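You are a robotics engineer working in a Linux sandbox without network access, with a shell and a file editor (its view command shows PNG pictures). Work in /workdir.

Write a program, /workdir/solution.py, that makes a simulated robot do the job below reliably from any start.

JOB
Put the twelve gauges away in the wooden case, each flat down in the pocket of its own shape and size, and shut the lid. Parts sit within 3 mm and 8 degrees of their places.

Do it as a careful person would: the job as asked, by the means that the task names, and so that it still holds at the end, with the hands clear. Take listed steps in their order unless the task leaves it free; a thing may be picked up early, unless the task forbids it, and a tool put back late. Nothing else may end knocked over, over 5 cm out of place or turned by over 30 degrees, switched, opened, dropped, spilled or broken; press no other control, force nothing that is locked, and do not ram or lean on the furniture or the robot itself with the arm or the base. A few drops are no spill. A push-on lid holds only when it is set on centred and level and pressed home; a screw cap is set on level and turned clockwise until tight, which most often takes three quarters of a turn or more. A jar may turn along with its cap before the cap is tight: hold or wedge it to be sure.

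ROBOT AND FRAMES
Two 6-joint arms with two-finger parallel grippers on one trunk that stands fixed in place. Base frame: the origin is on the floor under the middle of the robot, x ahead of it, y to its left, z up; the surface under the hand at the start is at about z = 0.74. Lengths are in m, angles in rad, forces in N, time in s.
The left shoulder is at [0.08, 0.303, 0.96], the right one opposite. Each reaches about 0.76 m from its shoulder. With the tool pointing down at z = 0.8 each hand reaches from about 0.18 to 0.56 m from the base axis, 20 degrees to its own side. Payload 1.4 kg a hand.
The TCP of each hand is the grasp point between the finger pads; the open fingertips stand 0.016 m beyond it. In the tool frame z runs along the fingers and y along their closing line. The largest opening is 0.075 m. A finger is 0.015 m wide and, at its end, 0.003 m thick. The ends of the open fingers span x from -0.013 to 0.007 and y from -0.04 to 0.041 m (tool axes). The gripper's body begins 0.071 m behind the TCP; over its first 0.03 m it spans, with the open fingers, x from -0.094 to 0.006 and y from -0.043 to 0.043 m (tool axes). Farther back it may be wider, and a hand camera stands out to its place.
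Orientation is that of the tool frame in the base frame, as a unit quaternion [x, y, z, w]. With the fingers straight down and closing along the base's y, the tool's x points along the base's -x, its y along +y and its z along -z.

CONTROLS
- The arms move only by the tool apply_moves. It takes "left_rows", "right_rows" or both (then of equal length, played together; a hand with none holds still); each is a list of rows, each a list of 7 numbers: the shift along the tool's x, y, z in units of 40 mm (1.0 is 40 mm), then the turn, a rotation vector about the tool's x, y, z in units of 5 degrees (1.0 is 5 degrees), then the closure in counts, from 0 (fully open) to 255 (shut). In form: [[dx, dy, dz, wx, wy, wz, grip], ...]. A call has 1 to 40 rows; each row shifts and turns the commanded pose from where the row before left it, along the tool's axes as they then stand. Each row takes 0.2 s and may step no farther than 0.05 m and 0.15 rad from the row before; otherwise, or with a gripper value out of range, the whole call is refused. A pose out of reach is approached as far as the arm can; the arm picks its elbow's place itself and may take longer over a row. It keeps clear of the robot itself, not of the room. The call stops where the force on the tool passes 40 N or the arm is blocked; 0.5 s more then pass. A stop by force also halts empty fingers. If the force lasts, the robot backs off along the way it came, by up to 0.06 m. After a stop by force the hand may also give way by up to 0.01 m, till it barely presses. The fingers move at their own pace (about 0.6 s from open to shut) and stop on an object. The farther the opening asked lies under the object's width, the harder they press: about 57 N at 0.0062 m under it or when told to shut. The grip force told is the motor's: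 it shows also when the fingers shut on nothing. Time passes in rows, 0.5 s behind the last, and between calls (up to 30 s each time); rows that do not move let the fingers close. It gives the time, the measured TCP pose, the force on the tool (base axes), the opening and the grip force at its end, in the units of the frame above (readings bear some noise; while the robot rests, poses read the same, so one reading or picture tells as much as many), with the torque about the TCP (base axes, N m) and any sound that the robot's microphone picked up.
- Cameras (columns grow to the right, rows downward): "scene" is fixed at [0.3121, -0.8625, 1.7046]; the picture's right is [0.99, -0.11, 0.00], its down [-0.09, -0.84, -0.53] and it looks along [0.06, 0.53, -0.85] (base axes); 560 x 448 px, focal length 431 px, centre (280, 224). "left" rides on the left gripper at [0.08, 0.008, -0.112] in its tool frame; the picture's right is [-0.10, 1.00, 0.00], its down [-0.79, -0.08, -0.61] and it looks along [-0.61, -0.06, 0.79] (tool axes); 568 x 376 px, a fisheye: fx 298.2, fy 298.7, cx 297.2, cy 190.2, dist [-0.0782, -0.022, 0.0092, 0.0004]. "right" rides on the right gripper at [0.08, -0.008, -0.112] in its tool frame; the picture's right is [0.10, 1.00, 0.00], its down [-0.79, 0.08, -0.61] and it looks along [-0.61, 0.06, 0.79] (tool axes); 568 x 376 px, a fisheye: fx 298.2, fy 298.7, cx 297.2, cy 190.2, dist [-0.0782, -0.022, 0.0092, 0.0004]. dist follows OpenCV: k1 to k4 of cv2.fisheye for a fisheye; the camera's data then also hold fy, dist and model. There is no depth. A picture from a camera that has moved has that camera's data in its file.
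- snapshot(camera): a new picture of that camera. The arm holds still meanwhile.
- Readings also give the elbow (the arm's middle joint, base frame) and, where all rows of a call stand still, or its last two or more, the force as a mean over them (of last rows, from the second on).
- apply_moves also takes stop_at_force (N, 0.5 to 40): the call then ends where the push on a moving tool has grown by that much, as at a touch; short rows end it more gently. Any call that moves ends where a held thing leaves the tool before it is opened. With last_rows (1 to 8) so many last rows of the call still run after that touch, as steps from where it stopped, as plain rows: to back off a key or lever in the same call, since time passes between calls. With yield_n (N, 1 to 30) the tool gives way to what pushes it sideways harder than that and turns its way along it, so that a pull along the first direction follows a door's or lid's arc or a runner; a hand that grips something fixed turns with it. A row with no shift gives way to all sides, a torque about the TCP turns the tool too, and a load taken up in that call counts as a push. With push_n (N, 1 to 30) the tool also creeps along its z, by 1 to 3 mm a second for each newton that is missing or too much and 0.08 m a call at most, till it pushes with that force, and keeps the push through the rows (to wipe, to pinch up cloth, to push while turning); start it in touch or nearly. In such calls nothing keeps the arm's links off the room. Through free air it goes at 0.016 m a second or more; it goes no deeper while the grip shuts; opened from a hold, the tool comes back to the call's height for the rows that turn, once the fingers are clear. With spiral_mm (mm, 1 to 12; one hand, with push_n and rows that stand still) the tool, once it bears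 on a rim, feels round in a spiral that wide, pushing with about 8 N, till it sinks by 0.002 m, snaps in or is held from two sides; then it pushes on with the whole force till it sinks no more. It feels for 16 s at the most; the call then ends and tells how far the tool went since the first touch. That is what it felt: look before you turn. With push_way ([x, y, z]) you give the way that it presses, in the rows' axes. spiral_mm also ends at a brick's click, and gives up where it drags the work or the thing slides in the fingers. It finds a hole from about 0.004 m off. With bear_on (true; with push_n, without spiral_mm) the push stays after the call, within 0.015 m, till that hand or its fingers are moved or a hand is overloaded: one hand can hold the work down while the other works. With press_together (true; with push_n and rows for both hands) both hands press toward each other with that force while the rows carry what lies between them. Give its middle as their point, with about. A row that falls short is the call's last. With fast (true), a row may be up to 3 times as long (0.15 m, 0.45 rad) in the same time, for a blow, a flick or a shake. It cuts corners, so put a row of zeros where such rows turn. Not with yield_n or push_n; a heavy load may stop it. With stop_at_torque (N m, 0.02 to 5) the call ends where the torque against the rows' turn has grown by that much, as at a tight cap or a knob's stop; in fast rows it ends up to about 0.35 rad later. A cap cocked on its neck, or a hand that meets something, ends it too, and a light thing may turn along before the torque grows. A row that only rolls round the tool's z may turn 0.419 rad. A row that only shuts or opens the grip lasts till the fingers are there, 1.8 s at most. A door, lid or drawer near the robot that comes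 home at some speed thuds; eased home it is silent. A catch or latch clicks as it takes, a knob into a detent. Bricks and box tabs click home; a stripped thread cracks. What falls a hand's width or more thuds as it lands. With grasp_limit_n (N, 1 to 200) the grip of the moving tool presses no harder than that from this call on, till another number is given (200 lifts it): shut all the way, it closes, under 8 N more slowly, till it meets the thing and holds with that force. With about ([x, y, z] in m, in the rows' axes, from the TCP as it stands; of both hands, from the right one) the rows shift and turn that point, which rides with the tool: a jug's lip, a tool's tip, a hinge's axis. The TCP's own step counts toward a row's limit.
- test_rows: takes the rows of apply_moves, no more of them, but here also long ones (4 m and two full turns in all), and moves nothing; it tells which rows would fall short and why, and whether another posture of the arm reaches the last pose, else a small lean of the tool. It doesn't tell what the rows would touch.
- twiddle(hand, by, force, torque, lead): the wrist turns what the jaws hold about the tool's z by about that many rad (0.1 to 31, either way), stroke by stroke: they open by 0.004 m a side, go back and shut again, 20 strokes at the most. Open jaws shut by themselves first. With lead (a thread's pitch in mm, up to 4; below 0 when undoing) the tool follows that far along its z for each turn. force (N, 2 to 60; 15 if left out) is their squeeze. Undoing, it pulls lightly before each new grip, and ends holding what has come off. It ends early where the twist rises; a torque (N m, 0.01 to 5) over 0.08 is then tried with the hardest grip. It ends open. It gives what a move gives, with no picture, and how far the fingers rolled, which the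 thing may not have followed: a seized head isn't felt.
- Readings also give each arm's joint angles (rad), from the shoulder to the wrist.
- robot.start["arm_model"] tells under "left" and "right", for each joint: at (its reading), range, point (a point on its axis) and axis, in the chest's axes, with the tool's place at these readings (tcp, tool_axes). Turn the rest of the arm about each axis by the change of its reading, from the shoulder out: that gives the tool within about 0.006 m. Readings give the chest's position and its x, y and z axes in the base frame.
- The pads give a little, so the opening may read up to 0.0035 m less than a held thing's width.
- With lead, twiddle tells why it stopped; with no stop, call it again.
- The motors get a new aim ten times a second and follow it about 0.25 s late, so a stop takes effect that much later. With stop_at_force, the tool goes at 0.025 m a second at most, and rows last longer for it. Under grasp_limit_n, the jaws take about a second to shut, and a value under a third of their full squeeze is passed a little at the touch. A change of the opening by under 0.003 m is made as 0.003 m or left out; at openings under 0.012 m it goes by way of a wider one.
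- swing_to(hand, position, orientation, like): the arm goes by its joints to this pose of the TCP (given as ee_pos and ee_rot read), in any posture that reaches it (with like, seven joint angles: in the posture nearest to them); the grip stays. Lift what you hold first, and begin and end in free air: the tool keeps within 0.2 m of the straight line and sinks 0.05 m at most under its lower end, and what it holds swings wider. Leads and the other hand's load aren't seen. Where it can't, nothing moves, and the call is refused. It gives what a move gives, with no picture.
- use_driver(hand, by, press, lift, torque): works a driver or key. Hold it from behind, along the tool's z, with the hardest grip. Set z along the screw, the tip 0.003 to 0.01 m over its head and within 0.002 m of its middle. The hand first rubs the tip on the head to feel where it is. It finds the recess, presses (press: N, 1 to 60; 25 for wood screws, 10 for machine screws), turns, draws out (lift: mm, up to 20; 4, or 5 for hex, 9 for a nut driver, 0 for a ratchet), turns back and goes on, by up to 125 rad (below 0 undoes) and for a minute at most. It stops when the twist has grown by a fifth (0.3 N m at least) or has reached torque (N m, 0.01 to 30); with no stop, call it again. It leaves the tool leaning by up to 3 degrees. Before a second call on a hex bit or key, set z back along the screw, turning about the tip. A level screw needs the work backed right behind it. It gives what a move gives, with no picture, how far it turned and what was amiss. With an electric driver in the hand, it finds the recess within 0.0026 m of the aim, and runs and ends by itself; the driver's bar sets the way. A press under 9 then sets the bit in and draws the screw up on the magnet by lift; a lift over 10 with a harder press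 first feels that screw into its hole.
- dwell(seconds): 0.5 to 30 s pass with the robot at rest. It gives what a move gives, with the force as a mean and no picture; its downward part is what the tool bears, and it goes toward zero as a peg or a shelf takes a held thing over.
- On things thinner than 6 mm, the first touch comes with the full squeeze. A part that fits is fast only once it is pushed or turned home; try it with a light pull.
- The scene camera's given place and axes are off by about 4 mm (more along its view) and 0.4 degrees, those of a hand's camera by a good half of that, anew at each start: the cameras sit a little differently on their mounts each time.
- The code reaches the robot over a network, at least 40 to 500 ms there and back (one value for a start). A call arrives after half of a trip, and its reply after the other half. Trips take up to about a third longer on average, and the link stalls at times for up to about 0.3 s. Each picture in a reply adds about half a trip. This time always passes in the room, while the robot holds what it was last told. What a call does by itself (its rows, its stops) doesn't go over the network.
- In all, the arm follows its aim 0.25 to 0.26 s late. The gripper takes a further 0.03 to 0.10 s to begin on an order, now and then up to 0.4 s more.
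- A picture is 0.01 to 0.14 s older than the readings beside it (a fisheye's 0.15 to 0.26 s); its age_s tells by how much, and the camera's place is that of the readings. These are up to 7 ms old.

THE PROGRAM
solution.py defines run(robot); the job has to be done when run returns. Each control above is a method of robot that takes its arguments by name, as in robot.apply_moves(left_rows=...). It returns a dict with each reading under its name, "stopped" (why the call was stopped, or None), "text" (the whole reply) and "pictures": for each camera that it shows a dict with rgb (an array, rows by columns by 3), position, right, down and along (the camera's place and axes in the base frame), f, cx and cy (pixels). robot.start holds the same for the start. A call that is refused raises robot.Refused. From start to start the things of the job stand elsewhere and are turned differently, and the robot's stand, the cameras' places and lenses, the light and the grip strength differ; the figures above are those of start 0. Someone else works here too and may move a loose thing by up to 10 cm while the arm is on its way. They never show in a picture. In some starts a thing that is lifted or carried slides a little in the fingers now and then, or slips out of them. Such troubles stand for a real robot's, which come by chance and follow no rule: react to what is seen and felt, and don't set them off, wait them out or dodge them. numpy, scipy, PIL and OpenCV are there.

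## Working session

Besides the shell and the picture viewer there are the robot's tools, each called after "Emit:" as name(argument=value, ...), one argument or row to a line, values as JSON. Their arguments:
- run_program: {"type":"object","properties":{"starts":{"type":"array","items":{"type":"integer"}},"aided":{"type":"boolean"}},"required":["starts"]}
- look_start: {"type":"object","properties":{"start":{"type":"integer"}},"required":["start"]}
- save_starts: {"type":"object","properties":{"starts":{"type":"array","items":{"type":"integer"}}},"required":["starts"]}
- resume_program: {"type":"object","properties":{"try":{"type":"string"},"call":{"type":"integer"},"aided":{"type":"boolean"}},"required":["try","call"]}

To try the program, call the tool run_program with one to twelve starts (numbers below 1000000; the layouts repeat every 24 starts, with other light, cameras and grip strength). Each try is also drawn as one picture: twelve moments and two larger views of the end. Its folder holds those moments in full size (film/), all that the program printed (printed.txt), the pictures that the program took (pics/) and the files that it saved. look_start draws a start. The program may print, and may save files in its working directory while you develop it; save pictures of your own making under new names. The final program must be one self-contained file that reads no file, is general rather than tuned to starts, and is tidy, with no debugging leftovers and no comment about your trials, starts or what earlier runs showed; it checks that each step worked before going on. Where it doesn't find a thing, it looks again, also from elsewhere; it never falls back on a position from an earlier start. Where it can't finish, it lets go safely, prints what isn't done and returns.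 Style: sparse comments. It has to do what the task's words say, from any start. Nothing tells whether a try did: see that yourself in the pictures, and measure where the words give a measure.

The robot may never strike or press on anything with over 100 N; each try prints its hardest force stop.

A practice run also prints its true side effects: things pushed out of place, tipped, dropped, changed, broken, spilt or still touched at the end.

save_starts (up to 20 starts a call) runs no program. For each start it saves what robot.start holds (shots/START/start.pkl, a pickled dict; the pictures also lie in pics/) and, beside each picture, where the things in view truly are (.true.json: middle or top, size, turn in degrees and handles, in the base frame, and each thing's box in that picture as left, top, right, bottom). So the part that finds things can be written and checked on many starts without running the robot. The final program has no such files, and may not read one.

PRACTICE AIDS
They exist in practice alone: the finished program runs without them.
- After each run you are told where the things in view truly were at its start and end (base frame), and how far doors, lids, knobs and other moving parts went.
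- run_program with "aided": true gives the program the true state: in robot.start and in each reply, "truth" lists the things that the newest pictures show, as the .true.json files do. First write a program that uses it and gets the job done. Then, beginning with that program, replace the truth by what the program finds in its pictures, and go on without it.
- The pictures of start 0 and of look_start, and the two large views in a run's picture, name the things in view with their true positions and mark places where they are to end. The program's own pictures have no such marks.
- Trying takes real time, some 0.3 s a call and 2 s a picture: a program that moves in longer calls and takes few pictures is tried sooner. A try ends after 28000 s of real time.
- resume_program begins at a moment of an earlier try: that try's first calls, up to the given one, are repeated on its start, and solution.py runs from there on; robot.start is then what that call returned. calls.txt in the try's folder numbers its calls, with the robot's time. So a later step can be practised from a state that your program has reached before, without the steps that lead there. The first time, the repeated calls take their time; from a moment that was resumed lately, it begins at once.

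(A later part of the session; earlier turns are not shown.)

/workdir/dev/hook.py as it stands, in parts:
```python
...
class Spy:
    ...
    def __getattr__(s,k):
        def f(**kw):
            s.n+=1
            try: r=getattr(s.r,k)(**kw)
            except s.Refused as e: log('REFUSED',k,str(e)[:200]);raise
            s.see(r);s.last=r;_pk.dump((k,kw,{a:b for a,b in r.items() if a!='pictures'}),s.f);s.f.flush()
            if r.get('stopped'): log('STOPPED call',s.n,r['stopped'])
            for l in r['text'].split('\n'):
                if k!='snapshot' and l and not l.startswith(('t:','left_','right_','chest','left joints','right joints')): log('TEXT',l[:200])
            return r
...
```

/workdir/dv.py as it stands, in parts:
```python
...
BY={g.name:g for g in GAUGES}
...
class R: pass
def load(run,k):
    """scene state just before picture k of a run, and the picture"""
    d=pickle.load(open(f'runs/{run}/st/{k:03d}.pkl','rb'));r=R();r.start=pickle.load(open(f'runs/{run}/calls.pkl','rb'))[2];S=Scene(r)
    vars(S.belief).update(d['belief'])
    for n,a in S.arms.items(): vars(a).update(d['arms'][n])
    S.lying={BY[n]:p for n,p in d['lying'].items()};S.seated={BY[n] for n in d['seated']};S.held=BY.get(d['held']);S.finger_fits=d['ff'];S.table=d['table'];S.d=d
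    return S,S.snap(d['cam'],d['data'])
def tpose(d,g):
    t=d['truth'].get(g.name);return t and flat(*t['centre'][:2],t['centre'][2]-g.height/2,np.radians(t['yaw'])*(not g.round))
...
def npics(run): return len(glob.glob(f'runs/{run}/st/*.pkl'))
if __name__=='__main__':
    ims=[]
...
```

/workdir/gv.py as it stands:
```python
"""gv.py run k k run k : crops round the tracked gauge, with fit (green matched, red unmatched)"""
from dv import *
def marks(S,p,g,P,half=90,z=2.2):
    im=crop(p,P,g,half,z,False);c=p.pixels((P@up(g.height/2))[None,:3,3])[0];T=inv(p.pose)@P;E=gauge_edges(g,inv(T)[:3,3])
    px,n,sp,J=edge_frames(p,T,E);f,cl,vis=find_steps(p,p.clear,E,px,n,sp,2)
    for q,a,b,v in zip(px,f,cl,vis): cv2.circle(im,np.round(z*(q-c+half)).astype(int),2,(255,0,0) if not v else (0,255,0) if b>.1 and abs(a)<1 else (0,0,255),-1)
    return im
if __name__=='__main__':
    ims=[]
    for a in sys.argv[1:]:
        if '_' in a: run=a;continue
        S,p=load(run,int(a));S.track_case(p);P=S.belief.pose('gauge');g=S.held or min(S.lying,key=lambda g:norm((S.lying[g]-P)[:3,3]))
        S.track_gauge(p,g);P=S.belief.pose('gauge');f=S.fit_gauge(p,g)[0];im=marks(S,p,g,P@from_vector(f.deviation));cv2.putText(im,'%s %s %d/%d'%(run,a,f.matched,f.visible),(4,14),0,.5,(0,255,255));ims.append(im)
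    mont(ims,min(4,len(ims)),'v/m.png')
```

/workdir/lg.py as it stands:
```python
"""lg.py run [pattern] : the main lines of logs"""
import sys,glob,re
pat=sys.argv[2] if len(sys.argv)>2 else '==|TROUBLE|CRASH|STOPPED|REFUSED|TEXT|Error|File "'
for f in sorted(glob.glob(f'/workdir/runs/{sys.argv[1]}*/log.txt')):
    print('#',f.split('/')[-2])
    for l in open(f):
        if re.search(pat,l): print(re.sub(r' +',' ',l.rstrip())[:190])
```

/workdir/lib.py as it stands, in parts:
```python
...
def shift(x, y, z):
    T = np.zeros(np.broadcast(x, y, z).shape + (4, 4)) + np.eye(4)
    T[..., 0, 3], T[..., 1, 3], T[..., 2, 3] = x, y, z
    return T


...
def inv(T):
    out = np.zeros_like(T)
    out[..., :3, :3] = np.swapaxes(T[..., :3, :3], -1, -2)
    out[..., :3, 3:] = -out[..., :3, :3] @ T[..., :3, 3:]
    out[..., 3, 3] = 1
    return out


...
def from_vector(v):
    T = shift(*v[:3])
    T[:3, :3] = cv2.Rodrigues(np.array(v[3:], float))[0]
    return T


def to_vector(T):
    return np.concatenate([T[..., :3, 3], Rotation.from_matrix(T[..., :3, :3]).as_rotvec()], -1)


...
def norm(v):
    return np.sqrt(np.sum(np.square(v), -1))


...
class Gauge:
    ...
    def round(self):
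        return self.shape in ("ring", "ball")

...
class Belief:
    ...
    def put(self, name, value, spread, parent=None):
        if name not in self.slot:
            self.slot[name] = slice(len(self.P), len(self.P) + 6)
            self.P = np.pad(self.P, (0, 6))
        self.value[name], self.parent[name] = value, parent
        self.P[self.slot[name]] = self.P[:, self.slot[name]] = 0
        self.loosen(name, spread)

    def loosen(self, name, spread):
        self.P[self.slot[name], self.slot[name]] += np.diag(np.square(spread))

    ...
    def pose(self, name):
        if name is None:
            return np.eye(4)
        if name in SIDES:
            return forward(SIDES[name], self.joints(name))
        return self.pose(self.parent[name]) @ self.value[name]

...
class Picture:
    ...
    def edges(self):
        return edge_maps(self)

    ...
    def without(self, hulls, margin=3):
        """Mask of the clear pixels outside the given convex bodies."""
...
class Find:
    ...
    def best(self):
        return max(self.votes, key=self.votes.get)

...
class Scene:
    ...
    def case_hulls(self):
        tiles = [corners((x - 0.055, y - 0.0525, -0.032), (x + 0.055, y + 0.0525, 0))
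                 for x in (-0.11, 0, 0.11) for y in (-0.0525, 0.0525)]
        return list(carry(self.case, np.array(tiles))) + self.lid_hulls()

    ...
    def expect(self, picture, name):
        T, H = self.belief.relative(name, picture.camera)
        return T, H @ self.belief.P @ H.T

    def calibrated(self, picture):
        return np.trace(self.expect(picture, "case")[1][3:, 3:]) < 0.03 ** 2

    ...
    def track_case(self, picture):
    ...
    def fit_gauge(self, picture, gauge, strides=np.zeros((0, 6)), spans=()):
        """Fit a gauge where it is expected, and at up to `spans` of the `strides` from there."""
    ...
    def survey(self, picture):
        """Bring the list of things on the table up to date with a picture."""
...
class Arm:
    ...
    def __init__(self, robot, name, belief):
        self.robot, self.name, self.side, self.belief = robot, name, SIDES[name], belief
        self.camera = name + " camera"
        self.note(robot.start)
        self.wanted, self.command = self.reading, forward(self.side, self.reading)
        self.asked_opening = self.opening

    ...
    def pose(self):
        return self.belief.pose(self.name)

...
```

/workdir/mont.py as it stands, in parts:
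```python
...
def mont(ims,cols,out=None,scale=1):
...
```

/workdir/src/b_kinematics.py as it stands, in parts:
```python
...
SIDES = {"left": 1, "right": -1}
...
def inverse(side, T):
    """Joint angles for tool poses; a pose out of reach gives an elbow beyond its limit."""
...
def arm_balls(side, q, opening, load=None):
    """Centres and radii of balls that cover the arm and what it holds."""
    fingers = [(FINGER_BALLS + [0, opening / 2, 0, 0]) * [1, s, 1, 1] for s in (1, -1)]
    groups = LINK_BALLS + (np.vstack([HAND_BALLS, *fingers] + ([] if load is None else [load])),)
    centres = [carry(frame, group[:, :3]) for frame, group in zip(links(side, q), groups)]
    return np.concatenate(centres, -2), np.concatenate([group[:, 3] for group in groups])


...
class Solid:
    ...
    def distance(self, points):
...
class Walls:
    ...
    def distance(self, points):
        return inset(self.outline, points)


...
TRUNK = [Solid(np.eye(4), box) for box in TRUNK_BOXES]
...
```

```bash
cd /workdir; python3 lg.py 012 | cut -c1-150 | awk '{k=$0; sub(/^ ?[0-9.]+ /,"",k); if(k!=p) print; p=k}' | head -130
```

```text
# 012_start22
 18.4 == prepare [0. 0. 0.] cpu 8 extra 1
 18.4 == lid right 111.9691960306891 8.0 0.05 [ -0. -223.5 14. ] 34.91402426401501
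 58.0 TEXT heard: thud
 60.5 == medium gauge block right tilt 20 cost 6.4 [240. -20.] cpu 12 extra 1
 66.2 TROUBLE the medium gauge block is not to be seen
 78.6 == prepare [0.3 0.1 0.4] cpu 16 extra 1
 78.6 == medium gauge block right tilt 20 cost 6.8 [280. 140.] cpu 16 extra 1
 116.4 == lid left 0.33504357373338617 30.78912259907883 0.05 [ 0. -223.5 14. ] 7.65980059957489
 152.4 TEXT heard: thud
 152.4 == lid left 0.08578256909794763 30.607841868434875 0.05 [ 0. -223.5 14. ] 7.894802477742282
 159.0 TEXT left hand out of reach, approached as far as the arm can: row 6 (row 6: the arm would meet the robot's body; short by 0.004 m and 0.017 ra
 159.9 TROUBLE out of reach
 162.9 == prepare [0.2 0.1 0.4] cpu 26 extra 1
 162.9 == lid left 0.08578256909794763 30.607841868434875 0.05 [ 0. -223.5 14. ] 7.725233197134061
 168.3 TEXT left hand out of reach, approached as far as the arm can: row 3 (row 3: the arm would meet the robot's body; short by 0.008 m and 0.035 ra
 169.2 TROUBLE out of reach
 172.2 == prepare [0.2 0.1 0.4] cpu 30 extra 1
 172.2 == lid left 0.08578256909794763 30.607841868434875 0.05 [ 0. -223.5 14. ] 7.72466075115338
 177.8 TEXT left hand out of reach, approached as far as the arm can: row 3 (row 3: the arm would meet the robot's body; short by 0.008 m and 0.035 ra
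 178.7 TROUBLE out of reach
 181.7 == prepare [0.2 0.1 0.4] cpu 35 extra 1
 181.7 == lid left 0.08578256909794763 30.607841868434875 0.05 [ 0. -223.5 14. ] 7.723973683302787
 187.0 TEXT left hand out of reach, approached as far as the arm can: row 3 (row 3: the arm would meet the robot's body; short by 0.007 m and 0.035 ra
 187.9 TROUBLE out of reach
 190.9 == prepare [0.2 0.1 0.4] cpu 39 extra 1
 190.9 == lid left 0.08578256909794763 30.607841868434875 0.05 [ 0. -223.5 14. ] 7.723193012167529
 196.2 TEXT left hand out of reach, approached as far as the arm can: row 3 (row 3: the arm would meet the robot's body; short by 0.008 m and 0.035 ra
 197.1 TROUBLE out of reach
 200.1 == prepare [0.2 0.1 0.4] cpu 43 extra 1
 200.1 == lid left 0.08578256909794763 30.607841868434875 0.05 [ 0. -223.5 14. ] 7.722698218333118
 226.3 TEXT heard: thud
 228.8 == lid left -0.14408342484002165 30.44066660011635 0.05 [ 0. -223.5 14. ] 8.19254527251158
 236.0 TEXT left hand out of reach, approached as far as the arm can: row 6 (row 6: the arm would meet the robot's body; short by 0.006 m and 0.017 ra
 236.9 TROUBLE out of reach
 239.8 == prepare [ 0.2 0.1 -0.3] cpu 52 extra 1
 239.8 == lid left -0.14408342484002165 30.44066660011635 0.05 [ 0. -223.5 14. ] 7.8554538265655545
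 245.4 TEXT left hand out of reach, approached as far as the arm can: row 3 (row 3: the arm would meet the robot's body; short by 0.006 m and 0.035 ra
 246.3 TROUBLE out of reach
 249.3 == long gauge block right tilt -4 cost 0.7 None cpu 56 extra 1
 260.9 TROUBLE the long gauge block is not to be seen
 280.0 == long gauge block right tilt 4 cost 2.0 None cpu 61 extra 2
 296.8 TROUBLE out of reach
 319.8 == medium gauge block right tilt 8 cost 1.2 None cpu 63 extra 2 !hg 21mm 5deg !lms 20mm 0deg
 333.3 TROUBLE out of reach
 355.7 == vee block right tilt -4 cost 0.6 None cpu 66 extra 2 !hg 21mm 5deg !lms 20mm 0deg
 408.2 STOPPED call 160 stopped in row 21 (right hand): the arm was blocked (hand on something outside); the commanded pose is now the measured one
 408.2 TEXT stops so far: 1
 408.2 TEXT stopped in row 21 (right hand): the arm was blocked (hand on something outside); the commanded pose is now the measured one
 409.1 TEXT stops so far: 1
 409.1 TROUBLE stopped in row 21 (right hand): the arm was blocked (hand on something outside); the commanded pose is now the measured one
 410.6 TEXT stops so far: 1
 424.8 == vee block right tilt -16 cost 1.3 None cpu 73 extra 2 !lgb 28mm 3deg !mgb 30mm 3deg !vb 19mm 2deg !lrg 27mm 0deg !mrg 34mm 0deg !srg 35mm 0d
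 426.8 TEXT stops so far: 1
 458.7 STOPPED call 183 stopped in row 19 (right hand): the force on the tool passed its limit at 41 N (the readings are from after the stop); the com
 458.7 TEXT stops so far: 2, the hardest at 41 N
 458.7 TEXT stopped in row 19 (right hand): the force on the tool passed its limit at 41 N (the readings are from after the stop); the commanded pose 
 459.6 TEXT stops so far: 2, the hardest at 41 N
 459.6 TROUBLE stopped in row 19 (right hand): the force on the tool passed its limit at 41 N (the readings are from after the stop); the commanded po
 461.2 TEXT stops so far: 2, the hardest at 41 N
 481.9 == large ring gauge right tilt 0 cost 0.7 None cpu 77 extra 2 !srg 12mm 0deg !hg 19mm 6deg !lms 19mm 0deg !sms 14mm 0deg
 485.5 TEXT stops so far: 2, the hardest at 41 N
 495.4 TROUBLE out of reach
 497.5 TEXT stops so far: 2, the hardest at 41 N
 510.5 == large ring gauge right tilt -8 cost 1.9 None cpu 81 extra 2 !lgb 7mm 11deg !hg 20mm 6deg !lms 19mm 0deg !sms 14mm 0deg
 512.3 TEXT stops so far: 2, the hardest at 41 N
 522.0 TROUBLE out of reach
 524.2 TEXT stops so far: 2, the hardest at 41 N
 536.8 == medium ring gauge left tilt -4 cost 1.0 None cpu 84 extra 2 !hg 20mm 6deg !lms 19mm 0deg !sms 14mm 0deg
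 539.6 TEXT stops so far: 2, the hardest at 41 N
 556.9 TROUBLE out of reach
 559.1 TEXT stops so far: 2, the hardest at 41 N
 572.7 == medium ring gauge right tilt -8 cost 1.3 None cpu 87 extra 2
 576.4 TEXT stops so far: 2, the hardest at 41 N
 631.9 STOPPED call 261 stopped in row 32 (right hand): the arm was blocked (hand on something outside); the commanded pose is now the measured one
 631.9 TEXT stops so far: 3, the hardest at 41 N
 631.9 TEXT stopped in row 32 (right hand): the arm was blocked (hand on something outside); the commanded pose is now the measured one
 632.8 TEXT stops so far: 3, the hardest at 41 N
 632.8 TROUBLE stopped in row 32 (right hand): the arm was blocked (hand on something outside); the commanded pose is now the measured one
 634.3 TEXT stops so far: 3, the hardest at 41 N
 634.3 TROUBLE in recovery out of reach
 636.5 TEXT stops so far: 3, the hardest at 41 N
 636.5 TROUBLE in recovery out of reach
 638.4 TEXT stops so far: 3, the hardest at 41 N
 638.4 TROUBLE in recovery out of reach
 640.4 TEXT stops so far: 3, the hardest at 41 N
 640.4 TROUBLE in recovery out of reach
 645.2 TEXT stops so far: 3, the hardest at 41 N
 650.9 TEXT heard: thud
 650.9 TEXT stops so far: 3, the hardest at 41 N
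 699.4 == prepare [-19.6 -1.3 -39.2] cpu 103 extra 4 -mrg !srg 49mm 0deg
 706.0 TEXT stops so far: 3, the hardest at 41 N
 706.0 == lid left -0.12213779910851043 15.167244628042653 0.05 [ 0. -223.5 14. ] 1.843675321809986
 717.3 TEXT left hand out of reach, approached as far as the arm can: row 32 (row 32: the arm would meet the robot's body; short by 0.008 m and 0.017 
 717.3 TEXT stops so far: 3, the hardest at 41 N
 718.1 TROUBLE out of reach
 719.6 TEXT stops so far: 3, the hardest at 41 N
 736.2 STOPPED call 299 stopped in row 11 (left hand): the force on the tool passed its limit at 44 N (the readings are from after the stop); the comm
 736.2 TEXT stops so far: 4, the hardest at 44 N
 736.2 TEXT stopped in row 11 (left hand): the force on the tool passed its limit at 44 N (the readings are from after the stop); the commanded pose i
 737.3 TEXT stops so far: 4, the hardest at 44 N
 737.3 TROUBLE in recovery stopped in row 11 (left hand): the force on the tool passed its limit at 44 N (the readings are from after the stop); the c
 738.7 TEXT stops so far: 4, the hardest at 44 N
 750.0 STOPPED call 306 stopped in row 11 (left hand): the arm was blocked (forearm on something outside); the commanded pose is now the measured one
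 750.0 TEXT the left forearm leant on something, up to 47 N
 750.0 TEXT hardest press of base, trunk or arm so far: 44 N
 750.0 TEXT stops so far: 5, the hardest at 44 N
 750.0 TEXT stopped in row 11 (left hand): the arm was blocked (forearm on something outside); the commanded pose is now the measured one
 750.8 TEXT the left forearm leant on something, up to 17 N
 750.8 TEXT hardest press of base, trunk or arm so far: 44 N
 750.8 TEXT stops so far: 5, the hardest at 44 N
 750.8 TROUBLE in recovery stopped in row 11 (left hand): the arm was blocked (forearm on something outside); the commanded pose is now the measured o
 752.3 TEXT hardest press of base, trunk or arm so far: 44 N
 752.3 TEXT stops so far: 5, the hardest at 44 N
 754.3 TEXT hardest press of base, trunk or arm so far: 44 N
 754.3 TEXT stops so far: 5, the hardest at 44 N
 759.9 TEXT hardest press of base, trunk or arm so far: 44 N
 759.9 TEXT stops so far: 5, the hardest at 44 N
 762.7 STOPPED call 313 stopped in row 9 (left hand): the force on the tool passed its limit at 43 N (the readings are from after the stop); the comma
 762.7 TEXT hardest press of base, trunk or arm so far: 44 N
 762.7 TEXT stops so far: 6, the hardest at 44 N
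 762.7 TEXT stopped in row 9 (left hand): the force on the tool passed its limit at 43 N (the readings are from after the stop); the commanded pose is
 763.5 TEXT hardest press of base, trunk or arm so far: 44 N
 763.5 TEXT stops so far: 6, the hardest at 44 N
 763.5 TROUBLE in recovery stopped in row 9 (left hand): the force on the tool passed its limit at 43 N (the readings are from after the stop); the co
 765.0 TEXT hardest press of base, trunk or arm so far: 44 N
 765.0 TEXT stops so far: 6, the hardest at 44 N
 767.9 TEXT hardest press of base, trunk or arm so far: 44 N
 767.9 TEXT stops so far: 6, the hardest at 44 N
 773.3 TEXT hardest press of base, trunk or arm so far: 44 N
```

```bash
cd /workdir && sed -i "s/('t:','left_','right_','chest','left joints','right joints')/('t:','left_','right_','chest','left joints','right joints','stops so','hardest press','stopped in')/" dev/hook.py; python3 lg.py 012_start7 | cut -c1-110 | head -48
```

```text
# 012_start7
 11.2 == prepare [-0. -0. 0.] cpu 8 extra 0
 11.2 == small master sphere right tilt -36 cost 3.6 None cpu 10 extra 0
 21.3 TROUBLE the small master sphere is not to be seen
 62.6 == small master sphere right tilt -36 cost 5.5 None cpu 18 extra 0
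 77.5 TEXT right hand out of reach, approached as far as the arm can: row 2 (row 2: the arm would meet the oth
 78.4 TROUBLE out of reach
 79.4 TEXT right hand out of reach, approached as far as the arm can: row 1 (row 1: the arm would meet the oth
 80.3 TROUBLE in recovery out of reach
 81.2 TEXT right hand out of reach, approached as far as the arm can: row 1 (row 1: the arm would meet the oth
 82.1 TROUBLE in recovery out of reach
 82.9 TEXT right hand out of reach, approached as far as the arm can: row 1 (row 1: the arm would meet the oth
 83.8 TROUBLE in recovery out of reach
 84.7 TEXT right hand out of reach, approached as far as the arm can: row 1 (row 1: the arm would meet the oth
 85.5 TROUBLE in recovery out of reach
 95.8 TEXT heard: thud
 152.5 == prepare [-0. 0. 0.] cpu 29 extra 0 -sms
 152.5 == lid right 112.0764480209972 8.0 0.05 [ 0. -223.5 14. ] 34.87072198511493
 190.2 TEXT heard: thud
 206.0 == lid right 5.71818555732703 112.0 0.05 [ -0. -223.5 14. ] 35.63881299243024
 215.1 == lid right 0.14383575870606338 112.0 0.05 [ -0. -223.5 14. ] 37.910406266428176
 259.7 == angle gauge right tilt -24 cost 4.4 None cpu 51 extra 0 -sms
 307.6 == medium master sphere left tilt -36 cost 2.1 None cpu 56 extra 0
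 356.5 == large master sphere left tilt -36 cost 1.1 None cpu 58 extra 0
 393.3 == large ring gauge right tilt -8 cost 1.2 None cpu 60 extra 0
 440.9 TROUBLE out of reach
 450.1 == medium ring gauge left tilt 12 cost 1.3 None cpu 66 extra 0 -lrg
 464.8 TROUBLE out of reach
 486.5 == medium ring gauge right tilt 8 cost 1.9 None cpu 72 extra 0 -lrg
 528.0 == medium gauge block right tilt 0 cost 0.7 None cpu 78 extra 0 -lrg
 573.3 == short gauge block left tilt 12 cost 1.2 None cpu 83 extra 0 -lrg
 608.6 TROUBLE out of reach
 635.9 == short gauge block right tilt 0 cost 1.6 None cpu 90 extra 0 -lrg
 717.4 TROUBLE the short gauge block does not go into its pocket
 740.2 == long gauge block left tilt 0 cost 0.7 None cpu 95 extra 0 -lrg
 776.4 TROUBLE out of reach
 799.9 == long gauge block left tilt 16 cost 1.8 None cpu 100 extra 0 -lrg !hg 13mm 1deg !sr 14mm 2deg
 864.6 == hexagon gauge right tilt 24 cost 2.3 None cpu 104 extra 0 -lrg !hg 13mm 1deg !sr 14mm 2deg
 958.5 TROUBLE the hexagon gauge does not go into its pocket
 981.8 == hexagon gauge right tilt 4 cost 2.1 None cpu 118 extra 0 -lrg
1022.8 == vee block right tilt -4 cost 0.7 None cpu 121 extra 0 -lrg
1065.6 == small ring gauge right tilt -4 cost 0.6 None cpu 125 extra 0 -lrg
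1108.6 == small master sphere right tilt -36 cost 9.3 None cpu 130 extra 0 -lrg
1181.8 TROUBLE the small master sphere does not go into its pocket
1211.8 == small master sphere right tilt -36 cost 3.5 None cpu 140 extra 0 -lrg
1289.9 TROUBLE the small master sphere does not go into its pocket
1320.4 == short gauge block right tilt 8 cost 1.5 None cpu 153 extra 0 -lrg
1365.3 == small master sphere left tilt -36 cost 8.4 None cpu 158 extra 0 -lrg
```

```bash
cd /workdir && awk '$1>17 && $1<153' runs/012_start22/log.txt | tr -s ' ' | cut -c1-110
```

```text
 18.4 pic 5 left call 7
 18.4 fit left 23/26 [ 0. 0. -0. 0.3 0.6 -0.1]
 18.4 fit case 361/382 [ 0.8 -2. -3.2 -1. -1.6 3.5]
 18.4 == prepare [0. 0. 0.] cpu 8 extra 1
 18.4 == lid right 111.9691960306891 8.0 0.05 [ -0. -223.5 14. ] 34.91402426401501
 31.8 pic 6 right call 10
 31.8 fit right 26/26 [-0. 0. -0. 0.1 -1. 0.2]
 31.8 fit lid 69/102 [ 8.7 3.1 0.2 -17.9 14.5 -4.3]
 36.8 pic 7 right call 12
 36.8 fit lid 62/102 [ 0.2 -0.8 2.4 16. 2.3 3.9]
 36.8 miss [ -1.4 -1.2 0.2 0.3 -16.8 5.4]
 55.9 short 0.9999386257505849 0.0502
 55.9 short 0.9999386257505849 0.0502
 58.0 TEXT heard: thud
 60.5 pic 8 scene call 19
 60.5 fit case 227/302 [ 0.2 0.1 -0. 0.3 -0. -0.2]
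 60.5 fit lid 68/186 [ 0.4 -0. -0.4 145.7 -0.2 0.5]
 60.5 pic 9 right call 20
 60.5 fit case 86/135 [ 2.2 -3.5 -6.5 -17. 2. -2.6]
 60.5 fit lid 79/143 [ -0.6 0.7 -0.6 -11.3 9.3 7.8]
 60.5 == medium gauge block right tilt 20 cost 6.4 [240. -20.] cpu 12 extra 1
 66.2 pic 10 right call 22
 66.2 TROUBLE the medium gauge block is not to be seen
 71.7 pic 11 scene call 25
 71.7 fit case 236/258 [ 0. 0. -0. 0.2 -0. -0.3]
 78.6 pic 12 right call 27
 78.6 fit case 152/186 [ 1.9 -4.8 0.8 -10.6 4.1 8.3]
 78.6 == prepare [0.3 0.1 0.4] cpu 16 extra 1
 78.6 == medium gauge block right tilt 20 cost 6.8 [280. 140.] cpu 16 extra 1
 84.3 pic 13 right call 29
 84.3 fit gauge 29/33 [ -0.1 -0.5 -0.6 0.4 -0.1 -23.1]
 89.6 pic 14 right call 31
 89.6 fit gauge 31/33 [-0.9 -0.5 0.7 -1.5 -0.1 -5.3]
 89.6 miss [ -2.8 -0.4 0.8 -0.4 -10.5 7.5]
 93.7 pic 15 right call 34
 93.7 fit gauge 17/19 [ -0.5 -3.4 -2.1 -31.2 -5.8 -3.2]
 100.6 pic 16 right call 36
 100.6 fit gauge 17/19 [ 0. 0.1 0.3 -9.7 -3.9 -2.8]
 106.2 pic 17 right call 38
 106.2 fit gauge 17/19 [-0. -0.3 -0.2 -3.9 -1.2 -1.3]
 106.2 set down [ 0.8 -0.5 4.9 -7.3 -2.3 1.1]
 111.4 pic 18 right call 40
 111.4 fit gauge 16/19 [ 0.1 -0.2 -0.2 -1.3 -0.2 -0.4]
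 116.4 == lid left 0.33504357373338617 30.78912259907883 0.05 [ 0. -223.5 14. ] 7.65980059957489
 131.7 pic 19 left call 46
 131.7 fit case 100/131 [ 3.9 -2.8 2.2 -1. -13.4 0.7]
 131.7 fit lid 64/96 [-0.1 0.2 -1.6 -4.3 0. -0. ]
 136.4 pic 20 left call 48
 136.4 fit case 113/146 [ 0.1 -0.5 0.1 0.3 -1.1 0.6]
 136.4 fit lid 57/96 [-0.1 -0.1 0.1 11.1 0.6 0.7]
 136.4 miss [-0.1 -0.6 1.7 3.2 -2.2 1.6]
 143.7 short 5.3947601072232505 0.0499
 147.8 short -0.7857743685445067 0.0499
 152.4 TEXT heard: thud
 152.4 pic 21 scene call 55
 152.4 fit case 298/489 [-0.2 0.1 0.1 0.1 0. -1. ]
 152.4 pic 22 left call 56
 152.4 fit case 258/418 [ 0.2 1.5 1.1 2.7 -1.8 1.3]
 152.4 fit lid 81/125 [ 0.1 -0.2 0. 539.7 0.1 0.1]
 152.4 == lid left 0.08578256909794763 30.607841868434875 0.05 [ 0. -223.5 14. ] 7.894802477742282
```

```bash
cd /workdir
cat > t24.py <<'E'
from dv import *
def calls(run):
    f=open(f'runs/{run}/calls.pkl','rb');out=[]
    while True:
        try: out.append(pickle.load(f))
        except EOFError: return out
def rq(r,n):
    T=shift(*r[n+'_ee_pos']);T[:3,:3]=Rotation.from_quat(r[n+'_ee_rot']).as_matrix();return inverse(SIDES[n],T)
if __name__=='__main__':
  for run in sys.argv[1:]:
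    k=0
    for i,(c,kw,r) in enumerate(calls(run)):
        if 'would meet' in r.get('text',''):
            k+=1
            if k>4 and k%4: continue
            l=[l for l in r['text'].split('\n') if 'would meet' in l][0];n=l.split()[0];o='left' if n=='right' else 'right'
            q=rq(r,n);C,R=arm_balls(SIDES[n],q,r[n+'_opening']);C2,R2=arm_balls(SIDES[o],rq(r,o),r[o+'_opening'])
            D=np.array([s.distance(C)-R for s in TRUNK]);D[:,:3]=9;E=norm(C[:,None]-C2)-R[:,None]-R2
            print(i,l[l.index('can:')+4:][:230]);print('  q',q*100,'tcp',np.array(r[n+'_ee_pos'])*1e3,'trunk',np.unravel_index(D.argmin(),D.shape),'%.0f'%(D.min()*1e3),'other',np.unravel_index(E.argmin(),E.shape),'%.0f'%(E.min()*1e3))
E
python3 t24.py 012_start7 012_start22 | sed 's/np.int64//g'
```

```text
29  row 2 (row 2: the arm would meet the other arm; short by 0.011 m and 0.017 rad)
  q [123.3 140.5  56.   30.1  14.8   9. ] tcp [306.7 339.6 778.2] trunk ((0), (18)) 46 other ((8), (30)) 1
31  row 1 (row 1: the arm would meet the other arm; short by 0.01 m and 0.017 rad)
  q [123.6 140.   56.9  30.3  14.7   9.1] tcp [304.1 338.9 777.4] trunk ((0), (18)) 44 other ((8), (30)) 0
33  row 1 (row 1: the arm would meet the other arm; short by 0.007 m and 0.017 rad)
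  q [123.8 140.1  56.6  30.6  15.1   9.2] tcp [302.8 339.2 777.4] trunk ((0), (18)) 42 other ((8), (30)) -1
35  row 1 (row 1: the arm would meet the other arm; short by 0.005 m and 0.0 rad)
  q [123.9 140.   56.8  30.5  15.1   9.2] tcp [302.6 339.2 777.4] trunk ((0), (18)) 42 other ((8), (30)) -1
57  row 6 (row 6: the arm would meet the robot's body; short by 0.004 m and 0.017 rad)
  q [-129.9   72.6  154.3   70.6  -39.6  187.4] tcp [ 285.1 -124.8  839.9] trunk ((0), (40)) 4 other ((8), (26)) 111
61  row 3 (row 3: the arm would meet the robot's body; short by 0.008 m and 0.035 rad)
  q [-130.1   73.5  155.1   70.3  -39.8  187.3] tcp [ 283.6 -122.   833.7] trunk ((0), (40)) 0 other ((8), (24)) 114
65  row 3 (row 3: the arm would meet the robot's body; short by 0.008 m and 0.035 rad)
  q [-130.3   73.6  154.8   70.1  -39.9  187.2] tcp [ 283.2 -123.6  834.4] trunk ((0), (40)) 0 other ((8), (24)) 113
69  row 3 (row 3: the arm would meet the robot's body; short by 0.007 m and 0.035 rad)
  q [-130.4   73.2  156.    69.3  -39.9  188.2] tcp [ 282.5 -122.4  833.3] trunk ((0), (29)) -1 other ((8), (24)) 115
292  row 32 (row 32: the arm would meet the robot's body; short by 0.008 m and 0.017 rad)
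  q [-128.1   62.8  175.7   60.7  -39.3  194.4] tcp [281.6 -87.2 829.7] trunk ((0), (29)) -5 other ((8), (24)) 140
```

```bash
cd /workdir && awk '($1>11 && $1<22)||($1>635 && $1<718)||($1>880&&$1<925)||($1>1120&&$1<1155)' runs/012_start7/log.txt | grep -v "fit case" | tr -s ' ' | cut -c1-110 | awk '/pic/{printf "\n%s %s:",$1,$3;next}{$1="";printf "%s",$0}'
```

```text
11.2 4: == prepare [-0. -0. 0.] cpu 8 extra 0 == small master sphere right tilt -36 cost 3.6 None cpu 10 extra 0
21.3 5: fit right 24/26 [-0.1 0. 0. -0. -0.1 0.2] TROUBLE the small master sphere is not to be seen
635.9 100: == short gauge block right tilt 0 cost 1.6 None cpu 90 extra 0 -lrg
643.8 101: fit gauge 26/28 [ 0.5 -0.4 -0. -0. -0. -3.4]
649.3 102: fit gauge 18/28 [-0. 0.2 -0. 0.1 -0.3 -1.1] miss [-2.8 -1. -1.8 9.2 3.4 2.1]
653.0 103: fit gauge 11/11 [ 0.3 1.1 0.7 -0.8 -0.2 1. ]
659.4 104: fit gauge 10/11 [ 0.1 0.3 -0.1 1.9 -1.2 1.5]
663.8 105: fit gauge 11/11 [-0.2 0.2 -0.4 4.7 -0.4 0.3] rehearsal [ 0.2 -0.3 0.2 1.3 0.5 2. ]
670.0 106: fit gauge 10/11 [ 0.1 6.2 -5.3 101.5 -0.5 1.1] down 0 [ -0.2 7. -4. 105. 2.1 2. ] [-1.6 0.5 1. ]
677.3 107: fit gauge 9/11 [ -0.1 -5.3 5.6 -80. -0.2 0.6] down 1 [ -0.2 -2.4 8. -51. 3.7 2.6] [-1.1 -2.4 9. ]
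683.7 108: fit gauge 8/11 [-0.1 -0.2 0.3 0. -0.7 1. ] down 2 [ -0.4 -0.5 7.8 -14.1 -5.7 -1. ] [-1.3 -1.5 9. ]
690.2 109: fit gauge 11/13 [ 0.1 -7.9 8.3 -90.3 1. 0.3] down 3 [ -0.3 -6.7 7.5 -90.6 1.3 0.7] [-1.4 -0.5 1. ]
697.3 110: fit gauge 10/13 [ 0.1 -1.1 1.2 -5. -0.2 0.7] down 4 [ -0.3 -6.3 7.8 -42.5 -3.4 1. ] [-1.6 0.5 2. ]
704.0 111: fit gauge 10/13 [ 0.1 0.3 -0.2 -1.1 0.8 -0. ] down 5 [ 0.3 -0.6 15.3 0.8 3.7 1.4] [-0.5 5.8 9. ]
710.3 112: fit gauge 11/11 [ -0.2 6.3 -3.2 114.1 -0.5 1. ] down 6 [ -1.1 6.5 12.9 112.1 -0.5 4.2] [-1.7 6.6 9. ]
717.4 113: fit gauge 10/13 [ -0. -8. 6.4 -131.9 0. 0.9] down 7 [ 0.7 -8.2 10.2 -112.2 1.9 -2.6] [-0.6 0.7 1. ] TROUBLE the short gauge block does not go into its pocket
882.9 140: fit gauge 22/31 [ 0.3 -0.4 2.9 -4.5 -4.6 4.4] miss [ 3.9 0.7 4.4 -2.9 9.3 -3. ]
886.5 141: fit gauge 20/31 [-0. 0.6 1. -1.4 -1.3 -0.3] miss [-3.8 0.7 -3.5 1.2 -7.8 -3.8]
891.0 142: fit gauge 10/16 [ 0.4 -0.4 1.4 -0.4 -1.6 0.5]
897.4 143: fit gauge 10/16 [ 0.1 0.2 -0.2 -2.2 0.9 -1.1]
902.0 144: fit gauge 15/16 [ -0.3 0.2 0.7 -19. -30.1 -0.9] rehearsal [ -1.6 0. 0.3 -16.8 -22.6 2.2]
908.6 145: fit gauge 12/16 [ 0.7 -0.3 -0.3 -3.3 -3.1 0.9] down 0 [ 1.7 -0.8 6. -7.1 -11. -2.7] [-0.7 0.5 8. ]
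916.8 146: fit gauge 10/16 [-0.3 0.3 0.2 0.4 -0.6 0.3] down 1 [-0.9 -0.7 9. -2.9 3.3 1.8] [-3.9 0.6 10. ]
923.1 147: fit gauge 12/16 [-0.1 -0.1 0. -1.4 -0. 0.7] down 2 [ 2.2 -0.4 7. -0.8 -7.7 -3.7] [-0.7 0.5 8. ]
1122.4 181: fit gauge 16/16 [ 0.3 0.1 -0.4 -0. 0. -0. ]
1129.8 182: fit gauge 16/16 [ 1.4 1.1 4.7 -0. -0. 0.1]
1134.1 183: fit gauge 15/16 [ 0.1 0.2 0.4 -0.1 -0. 0. ] rehearsal [ 1.7 0.4 -0.1 -14.1 10.6 -2.6]
1139.7 184: fit gauge 16/16 [ 0.2 0.1 0.8 0. -0. 0. ] down 0 [ 0.6 -0.1 8.9 6.8 -13.9 -0. ] [-0.1 -0.8 6.9]
1145.6 185: fit gauge 16/16 [ 0. -0. 0.1 0.1 0. -0. ] down 1 [-0.7 1.2 9. 12.5 -7. 9.6] [-1.5 1. 7.9]
1151.8 186: fit gauge 16/16 [ 0.1 0.1 0.1 -0.1 0.1 0. ] down 2 [-0.6 -0.1 9.3 1. 2.1 -0.4] [-1.3 0.1 6.9]
```

```bash
cd /workdir && python3 gv.py 012_start7 140 143 144 145 181 182 106 012_start22 15 && cp v/m.png v/m1.png && python3 dv.py 012_start7 5 012_start22 10 22
```

```text
(no output)
```

View /workdir/v/m1.png

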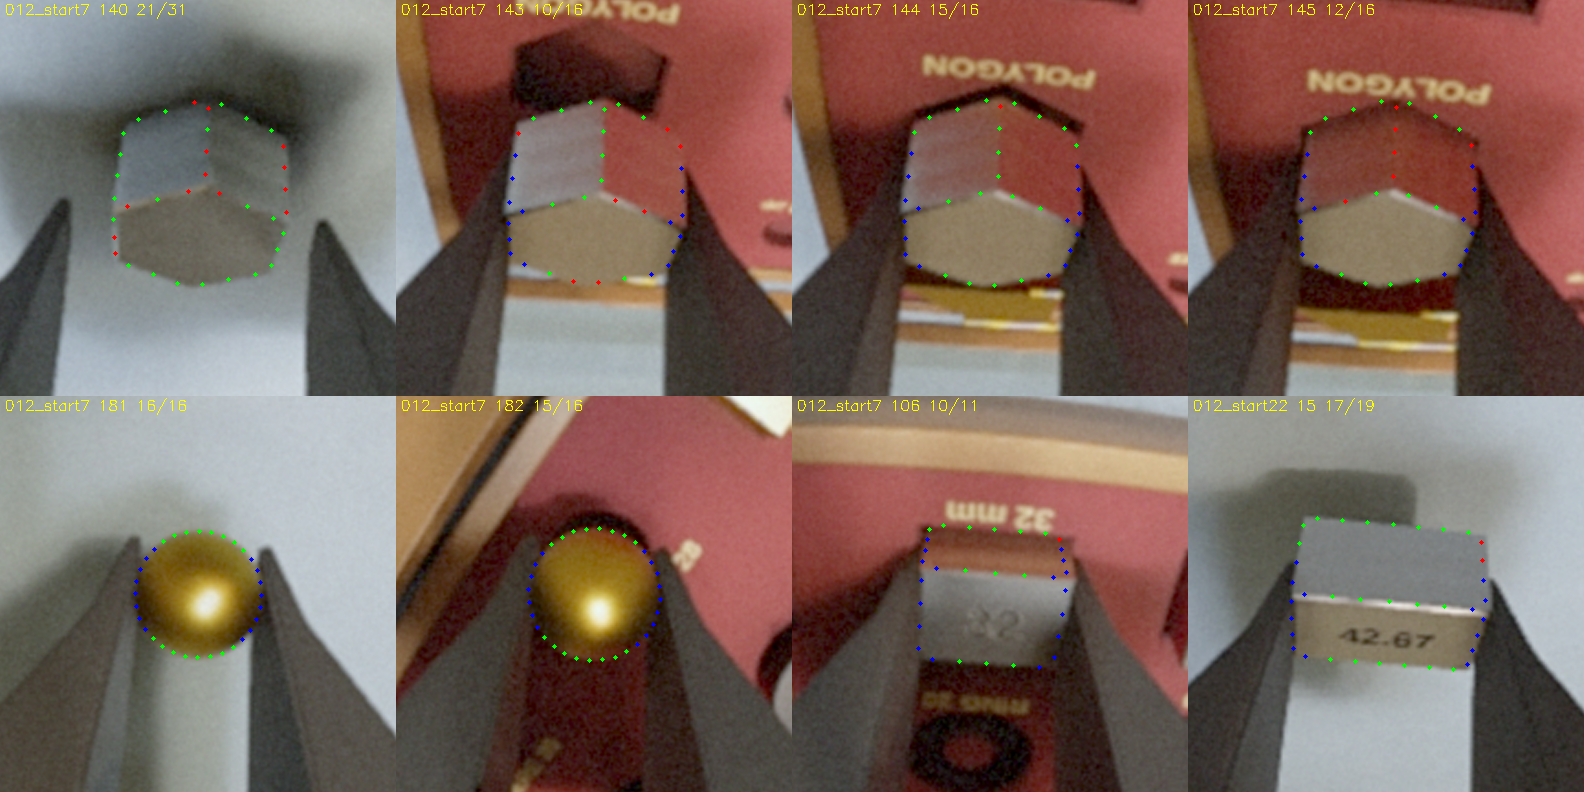

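View /workdir/v/m.png

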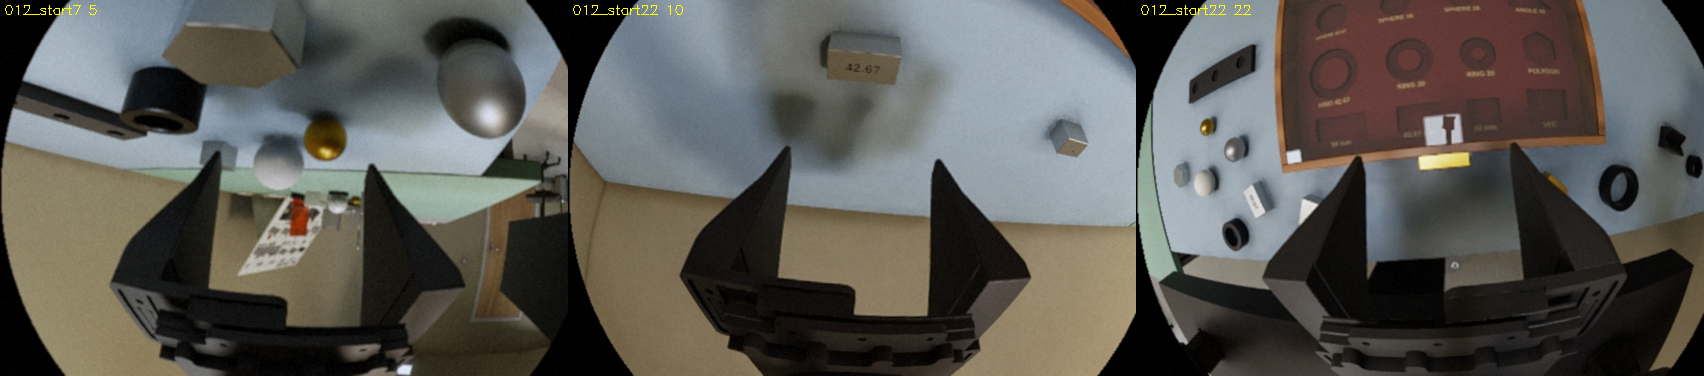

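```bash
cd /workdir && cat > t25.py <<'E'
from dv import *
for run,k,n in (('012_start22',10,'medium gauge block'),('012_start7',5,'small master sphere')):
    S,p=load(run,k);g=BY[n];print(S.track_case(p),S.calibrated(p),np.sqrt(np.diag(S.expect(p,'case')[1]))*1e3)
    print('lying',to_vector(S.lying[g])*1e3,'true',to_vector(tpose(S.d,g))*1e3,'tcp',S.arms[S.d['cam']].pose[:3,3]*1e3)
    S.belief.put('gauge',S.lying[g],np.zeros(6));print(np.sqrt(np.diag(S.expect(p,'gauge')[1]))*1e3)
    S.survey(p);print([(f.best.name,f.place*1e3,round(f.weight,2)) for f in S.finds])
E
python3 t25.py; awk '($1>420 && $1<466)||($1>595 && $1<609)' runs/012_start7/log.txt | grep -v "fit case" | tr -s ' ' | cut -c1-110 | awk '/pic/{printf "\n%s %s:",$1,$3;next}{$1="";printf "%s",$0}'
```

```text
False True [ 2.3  2.7  2.6 10.2  5.1  7.5]
lying [  624.3  -217.3   740.      0.      0.  -1525.5] true [ 619.  -219.   740.     0.     0.  1605.7] tcp [ 617.3 -218.5  808. ]
[ 2.9  2.8  3.7 10.3  5.   7.4]
[]
False True [ 4.3  4.7  4.5  7.1 14.1  7.5]
lying [315.8 332.3 740.    0.    0.   -0.2] true [311. 333. 740.   0.   0.   0.] tcp [294.8 296.2 786.6]
[ 5.3  4.3  6.8 13.7  7.9  7.8]
[]

421.6 67: rehearsal [ -2.2 -3.9 5.4 -18.4 -2.7 5.1]
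428.8 68: fit gauge 25/43 [ 0.1 -0.1 -0.4 -1.7 -4.1 -0.1] down 0 [-0.3 3.5 9.7 15. 37.3 5.9] [-0.2 2.6 10. ]
437.0 69: fit gauge 20/43 [-0.1 0.2 0.2 -1.5 -1.2 0. ] down 1 [ 0.1 0.8 -0.2 1.9 -9. -1.3] [-0.5 -0.2 0. ] TROUBLE out of reach
450.1 70: == medium ring gauge left tilt 12 cost 1.3 None cpu 66 extra 0 -lrg
455.7 71: fit gauge 37/53 [ 0.3 0.1 -0.5 -0.8 -0.6 -0.5]
461.0 72: fit gauge 24/52 [-0. -0. -0.3 -0.6 -0.1 -0.1] miss [-0.2 0.1 1.1 3.1 -1.9 6.3]
464.8 73: fit gauge 36/39 [ 3.8 -1.1 -2.1 -9.8 -26.8 0. ] TROUBLE out of reach
600.6 95: fit gauge 13/13 [-0.1 3.4 5. -0.8 0.2 1.1] rehearsal [ 2.6 4.3 -0.2 2.2 -12. 4.6]
608.6 96: fit gauge 14/15 [ -0. -2.8 -2.2 -173.8 -0.2 1.1] down 0 [ -2.6 -7. 10.6 -193.5 9.9 0.9] [-1.6 -5.1 10. ] TROUBLE out of reach
```

```bash
cd /workdir && cat > t26.py <<'E'
from dv import *
import collections
out=collections.defaultdict(list)
for run in sys.argv[1:]:
    last=None;seq=0
    for k in range(4,npics(run)+1):
        d=pickle.load(open(f'runs/{run}/st/{k:03d}.pkl','rb'))
        if d['held']!=last: seq=0;k0=k
        last=d['held'];seq+=1
        if not last or seq>3 or d['cam']=='scene' or last not in d['truth']: continue
        S,p=load(run,k);g=S.held;ok=S.track_case(p);P=S.belief.pose('gauge');Q=tpose(d,g)
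        b=(P-Q)[2,3];S.belief.loosen('gauge',[.004]*3+[0]*3);T,pr=S.expect(p,'gauge');f=S.fit_gauge(p,g)[0];F=P@from_vector(f.deviation)
        C=np.linalg.inv(f.root.T@f.root+np.linalg.inv(pr+1e-12*np.eye(6)))
        out[g.name,run[-2:],k0].append('%s%4.1f|%4.1f~%.1f %2d/%2d'%(' ' if ok else '?',b*1e3,(F-Q)[2,3]*1e3,np.sqrt(C[2,2])*1e3,f.matched,f.visible))
for k in sorted(out): print('%-9s'%(k[0].split()[0][:3]+' '+k[0].split()[1][:4]),k[1],'%3d'%k[2],'  '.join(out[k]))
E
python3 t26.py 012_start7 012_start22; python3 - <<'E'
from dv import *
ims=[]
for run,k in (('012_start22',10),('012_start7',5)):
    S,p=load(run,k);m=p.without(S.case_hulls());im=p.rgb.clip(0,255)*(0.4+0.6*m[...,None]);im[p.edges[0]>.9]=[255,0,0];ims.append(im.astype(np.uint8)[...,::-1].copy());print(S.table)
mont(ims,2,'v/m.png')
E
```

```text
ang gaug  t7  44 ?-2.9|-4.5~1.4 16/18   -3.7|-3.5~1.2 17/18   -3.9|-4.3~1.2 18/18
hex gaug  t7 142 ?-2.8|-1.3~0.7 10/16   -0.8|-1.1~0.7 10/16   -1.4| 0.3~0.6 14/16
hex gaug  t7 158  -0.0|-1.1~0.7 14/18   -0.5|-0.8~0.8 15/18   -0.4|-0.7~0.8 15/18
lar mast  t7  59   0.1| 2.4~0.8 18/19   -1.6|-0.9~0.4 19/19   -0.7| 0.4~0.3 19/19
lar ring  22  64  -0.7|-1.6~0.4 35/43    0.4|-0.5~0.5 33/43   -0.7|-1.6~0.5 35/43
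lar ring  22  69  -1.3|-0.9~0.4 33/41   -1.1|-0.9~0.4 35/41   -0.6|-0.1~0.4 35/41
lar ring  t7  65   0.1|-1.7~0.4 33/44   -0.2|-1.5~0.6 21/44   -6.6|-8.3~0.6 21/44
lon gaug  22  33 ?-0.8| 2.8~0.7 17/21    1.6| 2.4~0.7 20/20    1.6| 2.2~0.8 15/20
lon gaug  t7 120   0.2|-2.6~0.9 21/29    0.9|-1.4~0.8 25/28   -0.1|-0.7~0.8 22/28
lon gaug  t7 130  -1.7|-0.3~0.5 15/19   -0.9| 1.2~1.3 13/17    0.3| 0.6~0.6 17/18
med gaug  22  15 ? 0.2|-1.4~0.8 15/19  ? 4.6| 5.0~0.7 17/19  ? 4.0| 3.8~0.7 17/19
med gaug  22  39  -0.1| 3.0~0.9 12/16  ? 4.0| 4.3~0.8 14/15  ? 4.0| 4.4~0.9 11/15
med gaug  t7  86  -2.1|-0.7~0.8 12/16   -0.2| 0.5~0.9 14/16   -1.1|-0.8~1.2 12/16
med mast  t7  52  -0.3| 1.2~0.9 13/18   -1.4|-0.8~0.4 15/19    0.4| 1.1~0.3 19/19
med ring  22  75 ?-0.3|-1.6~0.5 34/41  ? 0.2|-1.1~0.5 33/42  ?-0.3|-1.4~0.5 33/42
med ring  22  81  -1.5| 1.8~0.5 37/42   -4.5|-1.5~0.4 31/42   -5.0|-2.3~0.5 26/42
med ring  t7  73  -0.6|-2.2~0.5 32/38   -0.8|-1.5~0.5 29/39   -1.5|-1.7~0.5 28/39
med ring  t7  79  -2.6|-1.9~0.6 30/39   -1.2|-0.9~0.8 24/39   -0.9| 2.0~0.6 17/39
sho gaug  t7  93  -1.0|-2.0~1.0 10/13   -2.2|-1.7~0.9 11/13   -1.8| 2.5~1.0 11/13
sho gaug  t7 103  -0.9|-2.4~1.2 10/11   -0.5|-1.1~1.1 10/11   -0.7|-1.9~1.1 11/11
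sho gaug  t7 217  -0.7|-2.5~1.0 11/13    0.4|-0.1~0.9 11/13   -0.4|-0.8~0.9 11/13
sma mast  t7  15  289.7|289.7~0.5  3/32   306.0|306.0~4.2  0/32
sma mast  t7 181   0.3|-0.9~1.0 16/17   -3.0| 1.5~0.9 15/16    1.7| 2.0~1.1 15/16
sma mast  t7 199  -0.6|-0.9~1.1 15/18   -1.2| 2.3~0.9 16/17    1.6| 1.4~1.0 17/17
sma mast  t7 225  -0.5| 0.7~1.0 14/18  ?-2.6|-2.4~0.4 12/16   -1.1|-0.3~0.4 15/16
sma mast  t7 242  -0.1|-0.3~1.0 17/18  ?-2.9|-2.4~0.4 16/16    0.1| 0.7~0.4 17/17
sma mast  t7 260  -3.2|-3.2~2.3  6/19   -2.4| 1.3~1.0 15/16    1.1| 2.8~1.1 16/16
sma mast  t7 277  -0.3|-1.7~0.8 18/18  ?-2.2|-2.4~0.3 14/17  ?-2.5|-2.5~0.3 15/17
sma ring  22 147 ? 0.5| 1.5~0.6 30/33   -2.3| 2.4~1.0 18/33
sma ring  t7 174 ? 0.7|-1.7~0.6 31/38   -2.4|-2.4~0.9 25/37   -2.2|-2.0~0.8 23/37
vee bloc  22  47   0.5| 0.9~0.5 24/25  ?-0.9|-0.4~0.6 24/25  ?-1.9|-1.3~0.6 24/25
vee bloc  22  55 ?-1.1|-0.6~0.6 24/25   -0.5|-2.3~0.8 20/25   -1.4|-3.0~0.8 22/25
vee bloc  t7 166  -0.7|-1.5~0.7 21/24   -2.0|-1.9~0.6 20/24   -2.0|-1.4~0.7 20/24
[[ 0.2  0.5]
 [ 0.2  0.5]
 [ 0.2 -0.4]
 [ 0.2 -0.5]
 [ 0.5 -0.7]
 [ 0.7 -0.7]
 [ 0.8 -0.6]
 [ 0.9 -0.3]
 [ 0.9  0.2]
 [ 0.6  0.5]]
[[ 0.6  0.5]
 [ 0.2  0.5]
 [ 0.2  0.5]
 [ 0.2 -0.7]
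 [ 0.2 -0.7]
 [ 0.7 -0.7]
 [ 0.8 -0.7]
 [ 0.9 -0.6]
 [ 0.9 -0.6]
 [ 0.9 -0.4]
 [ 0.9  0.2]
 [ 0.8  0.4]]
```

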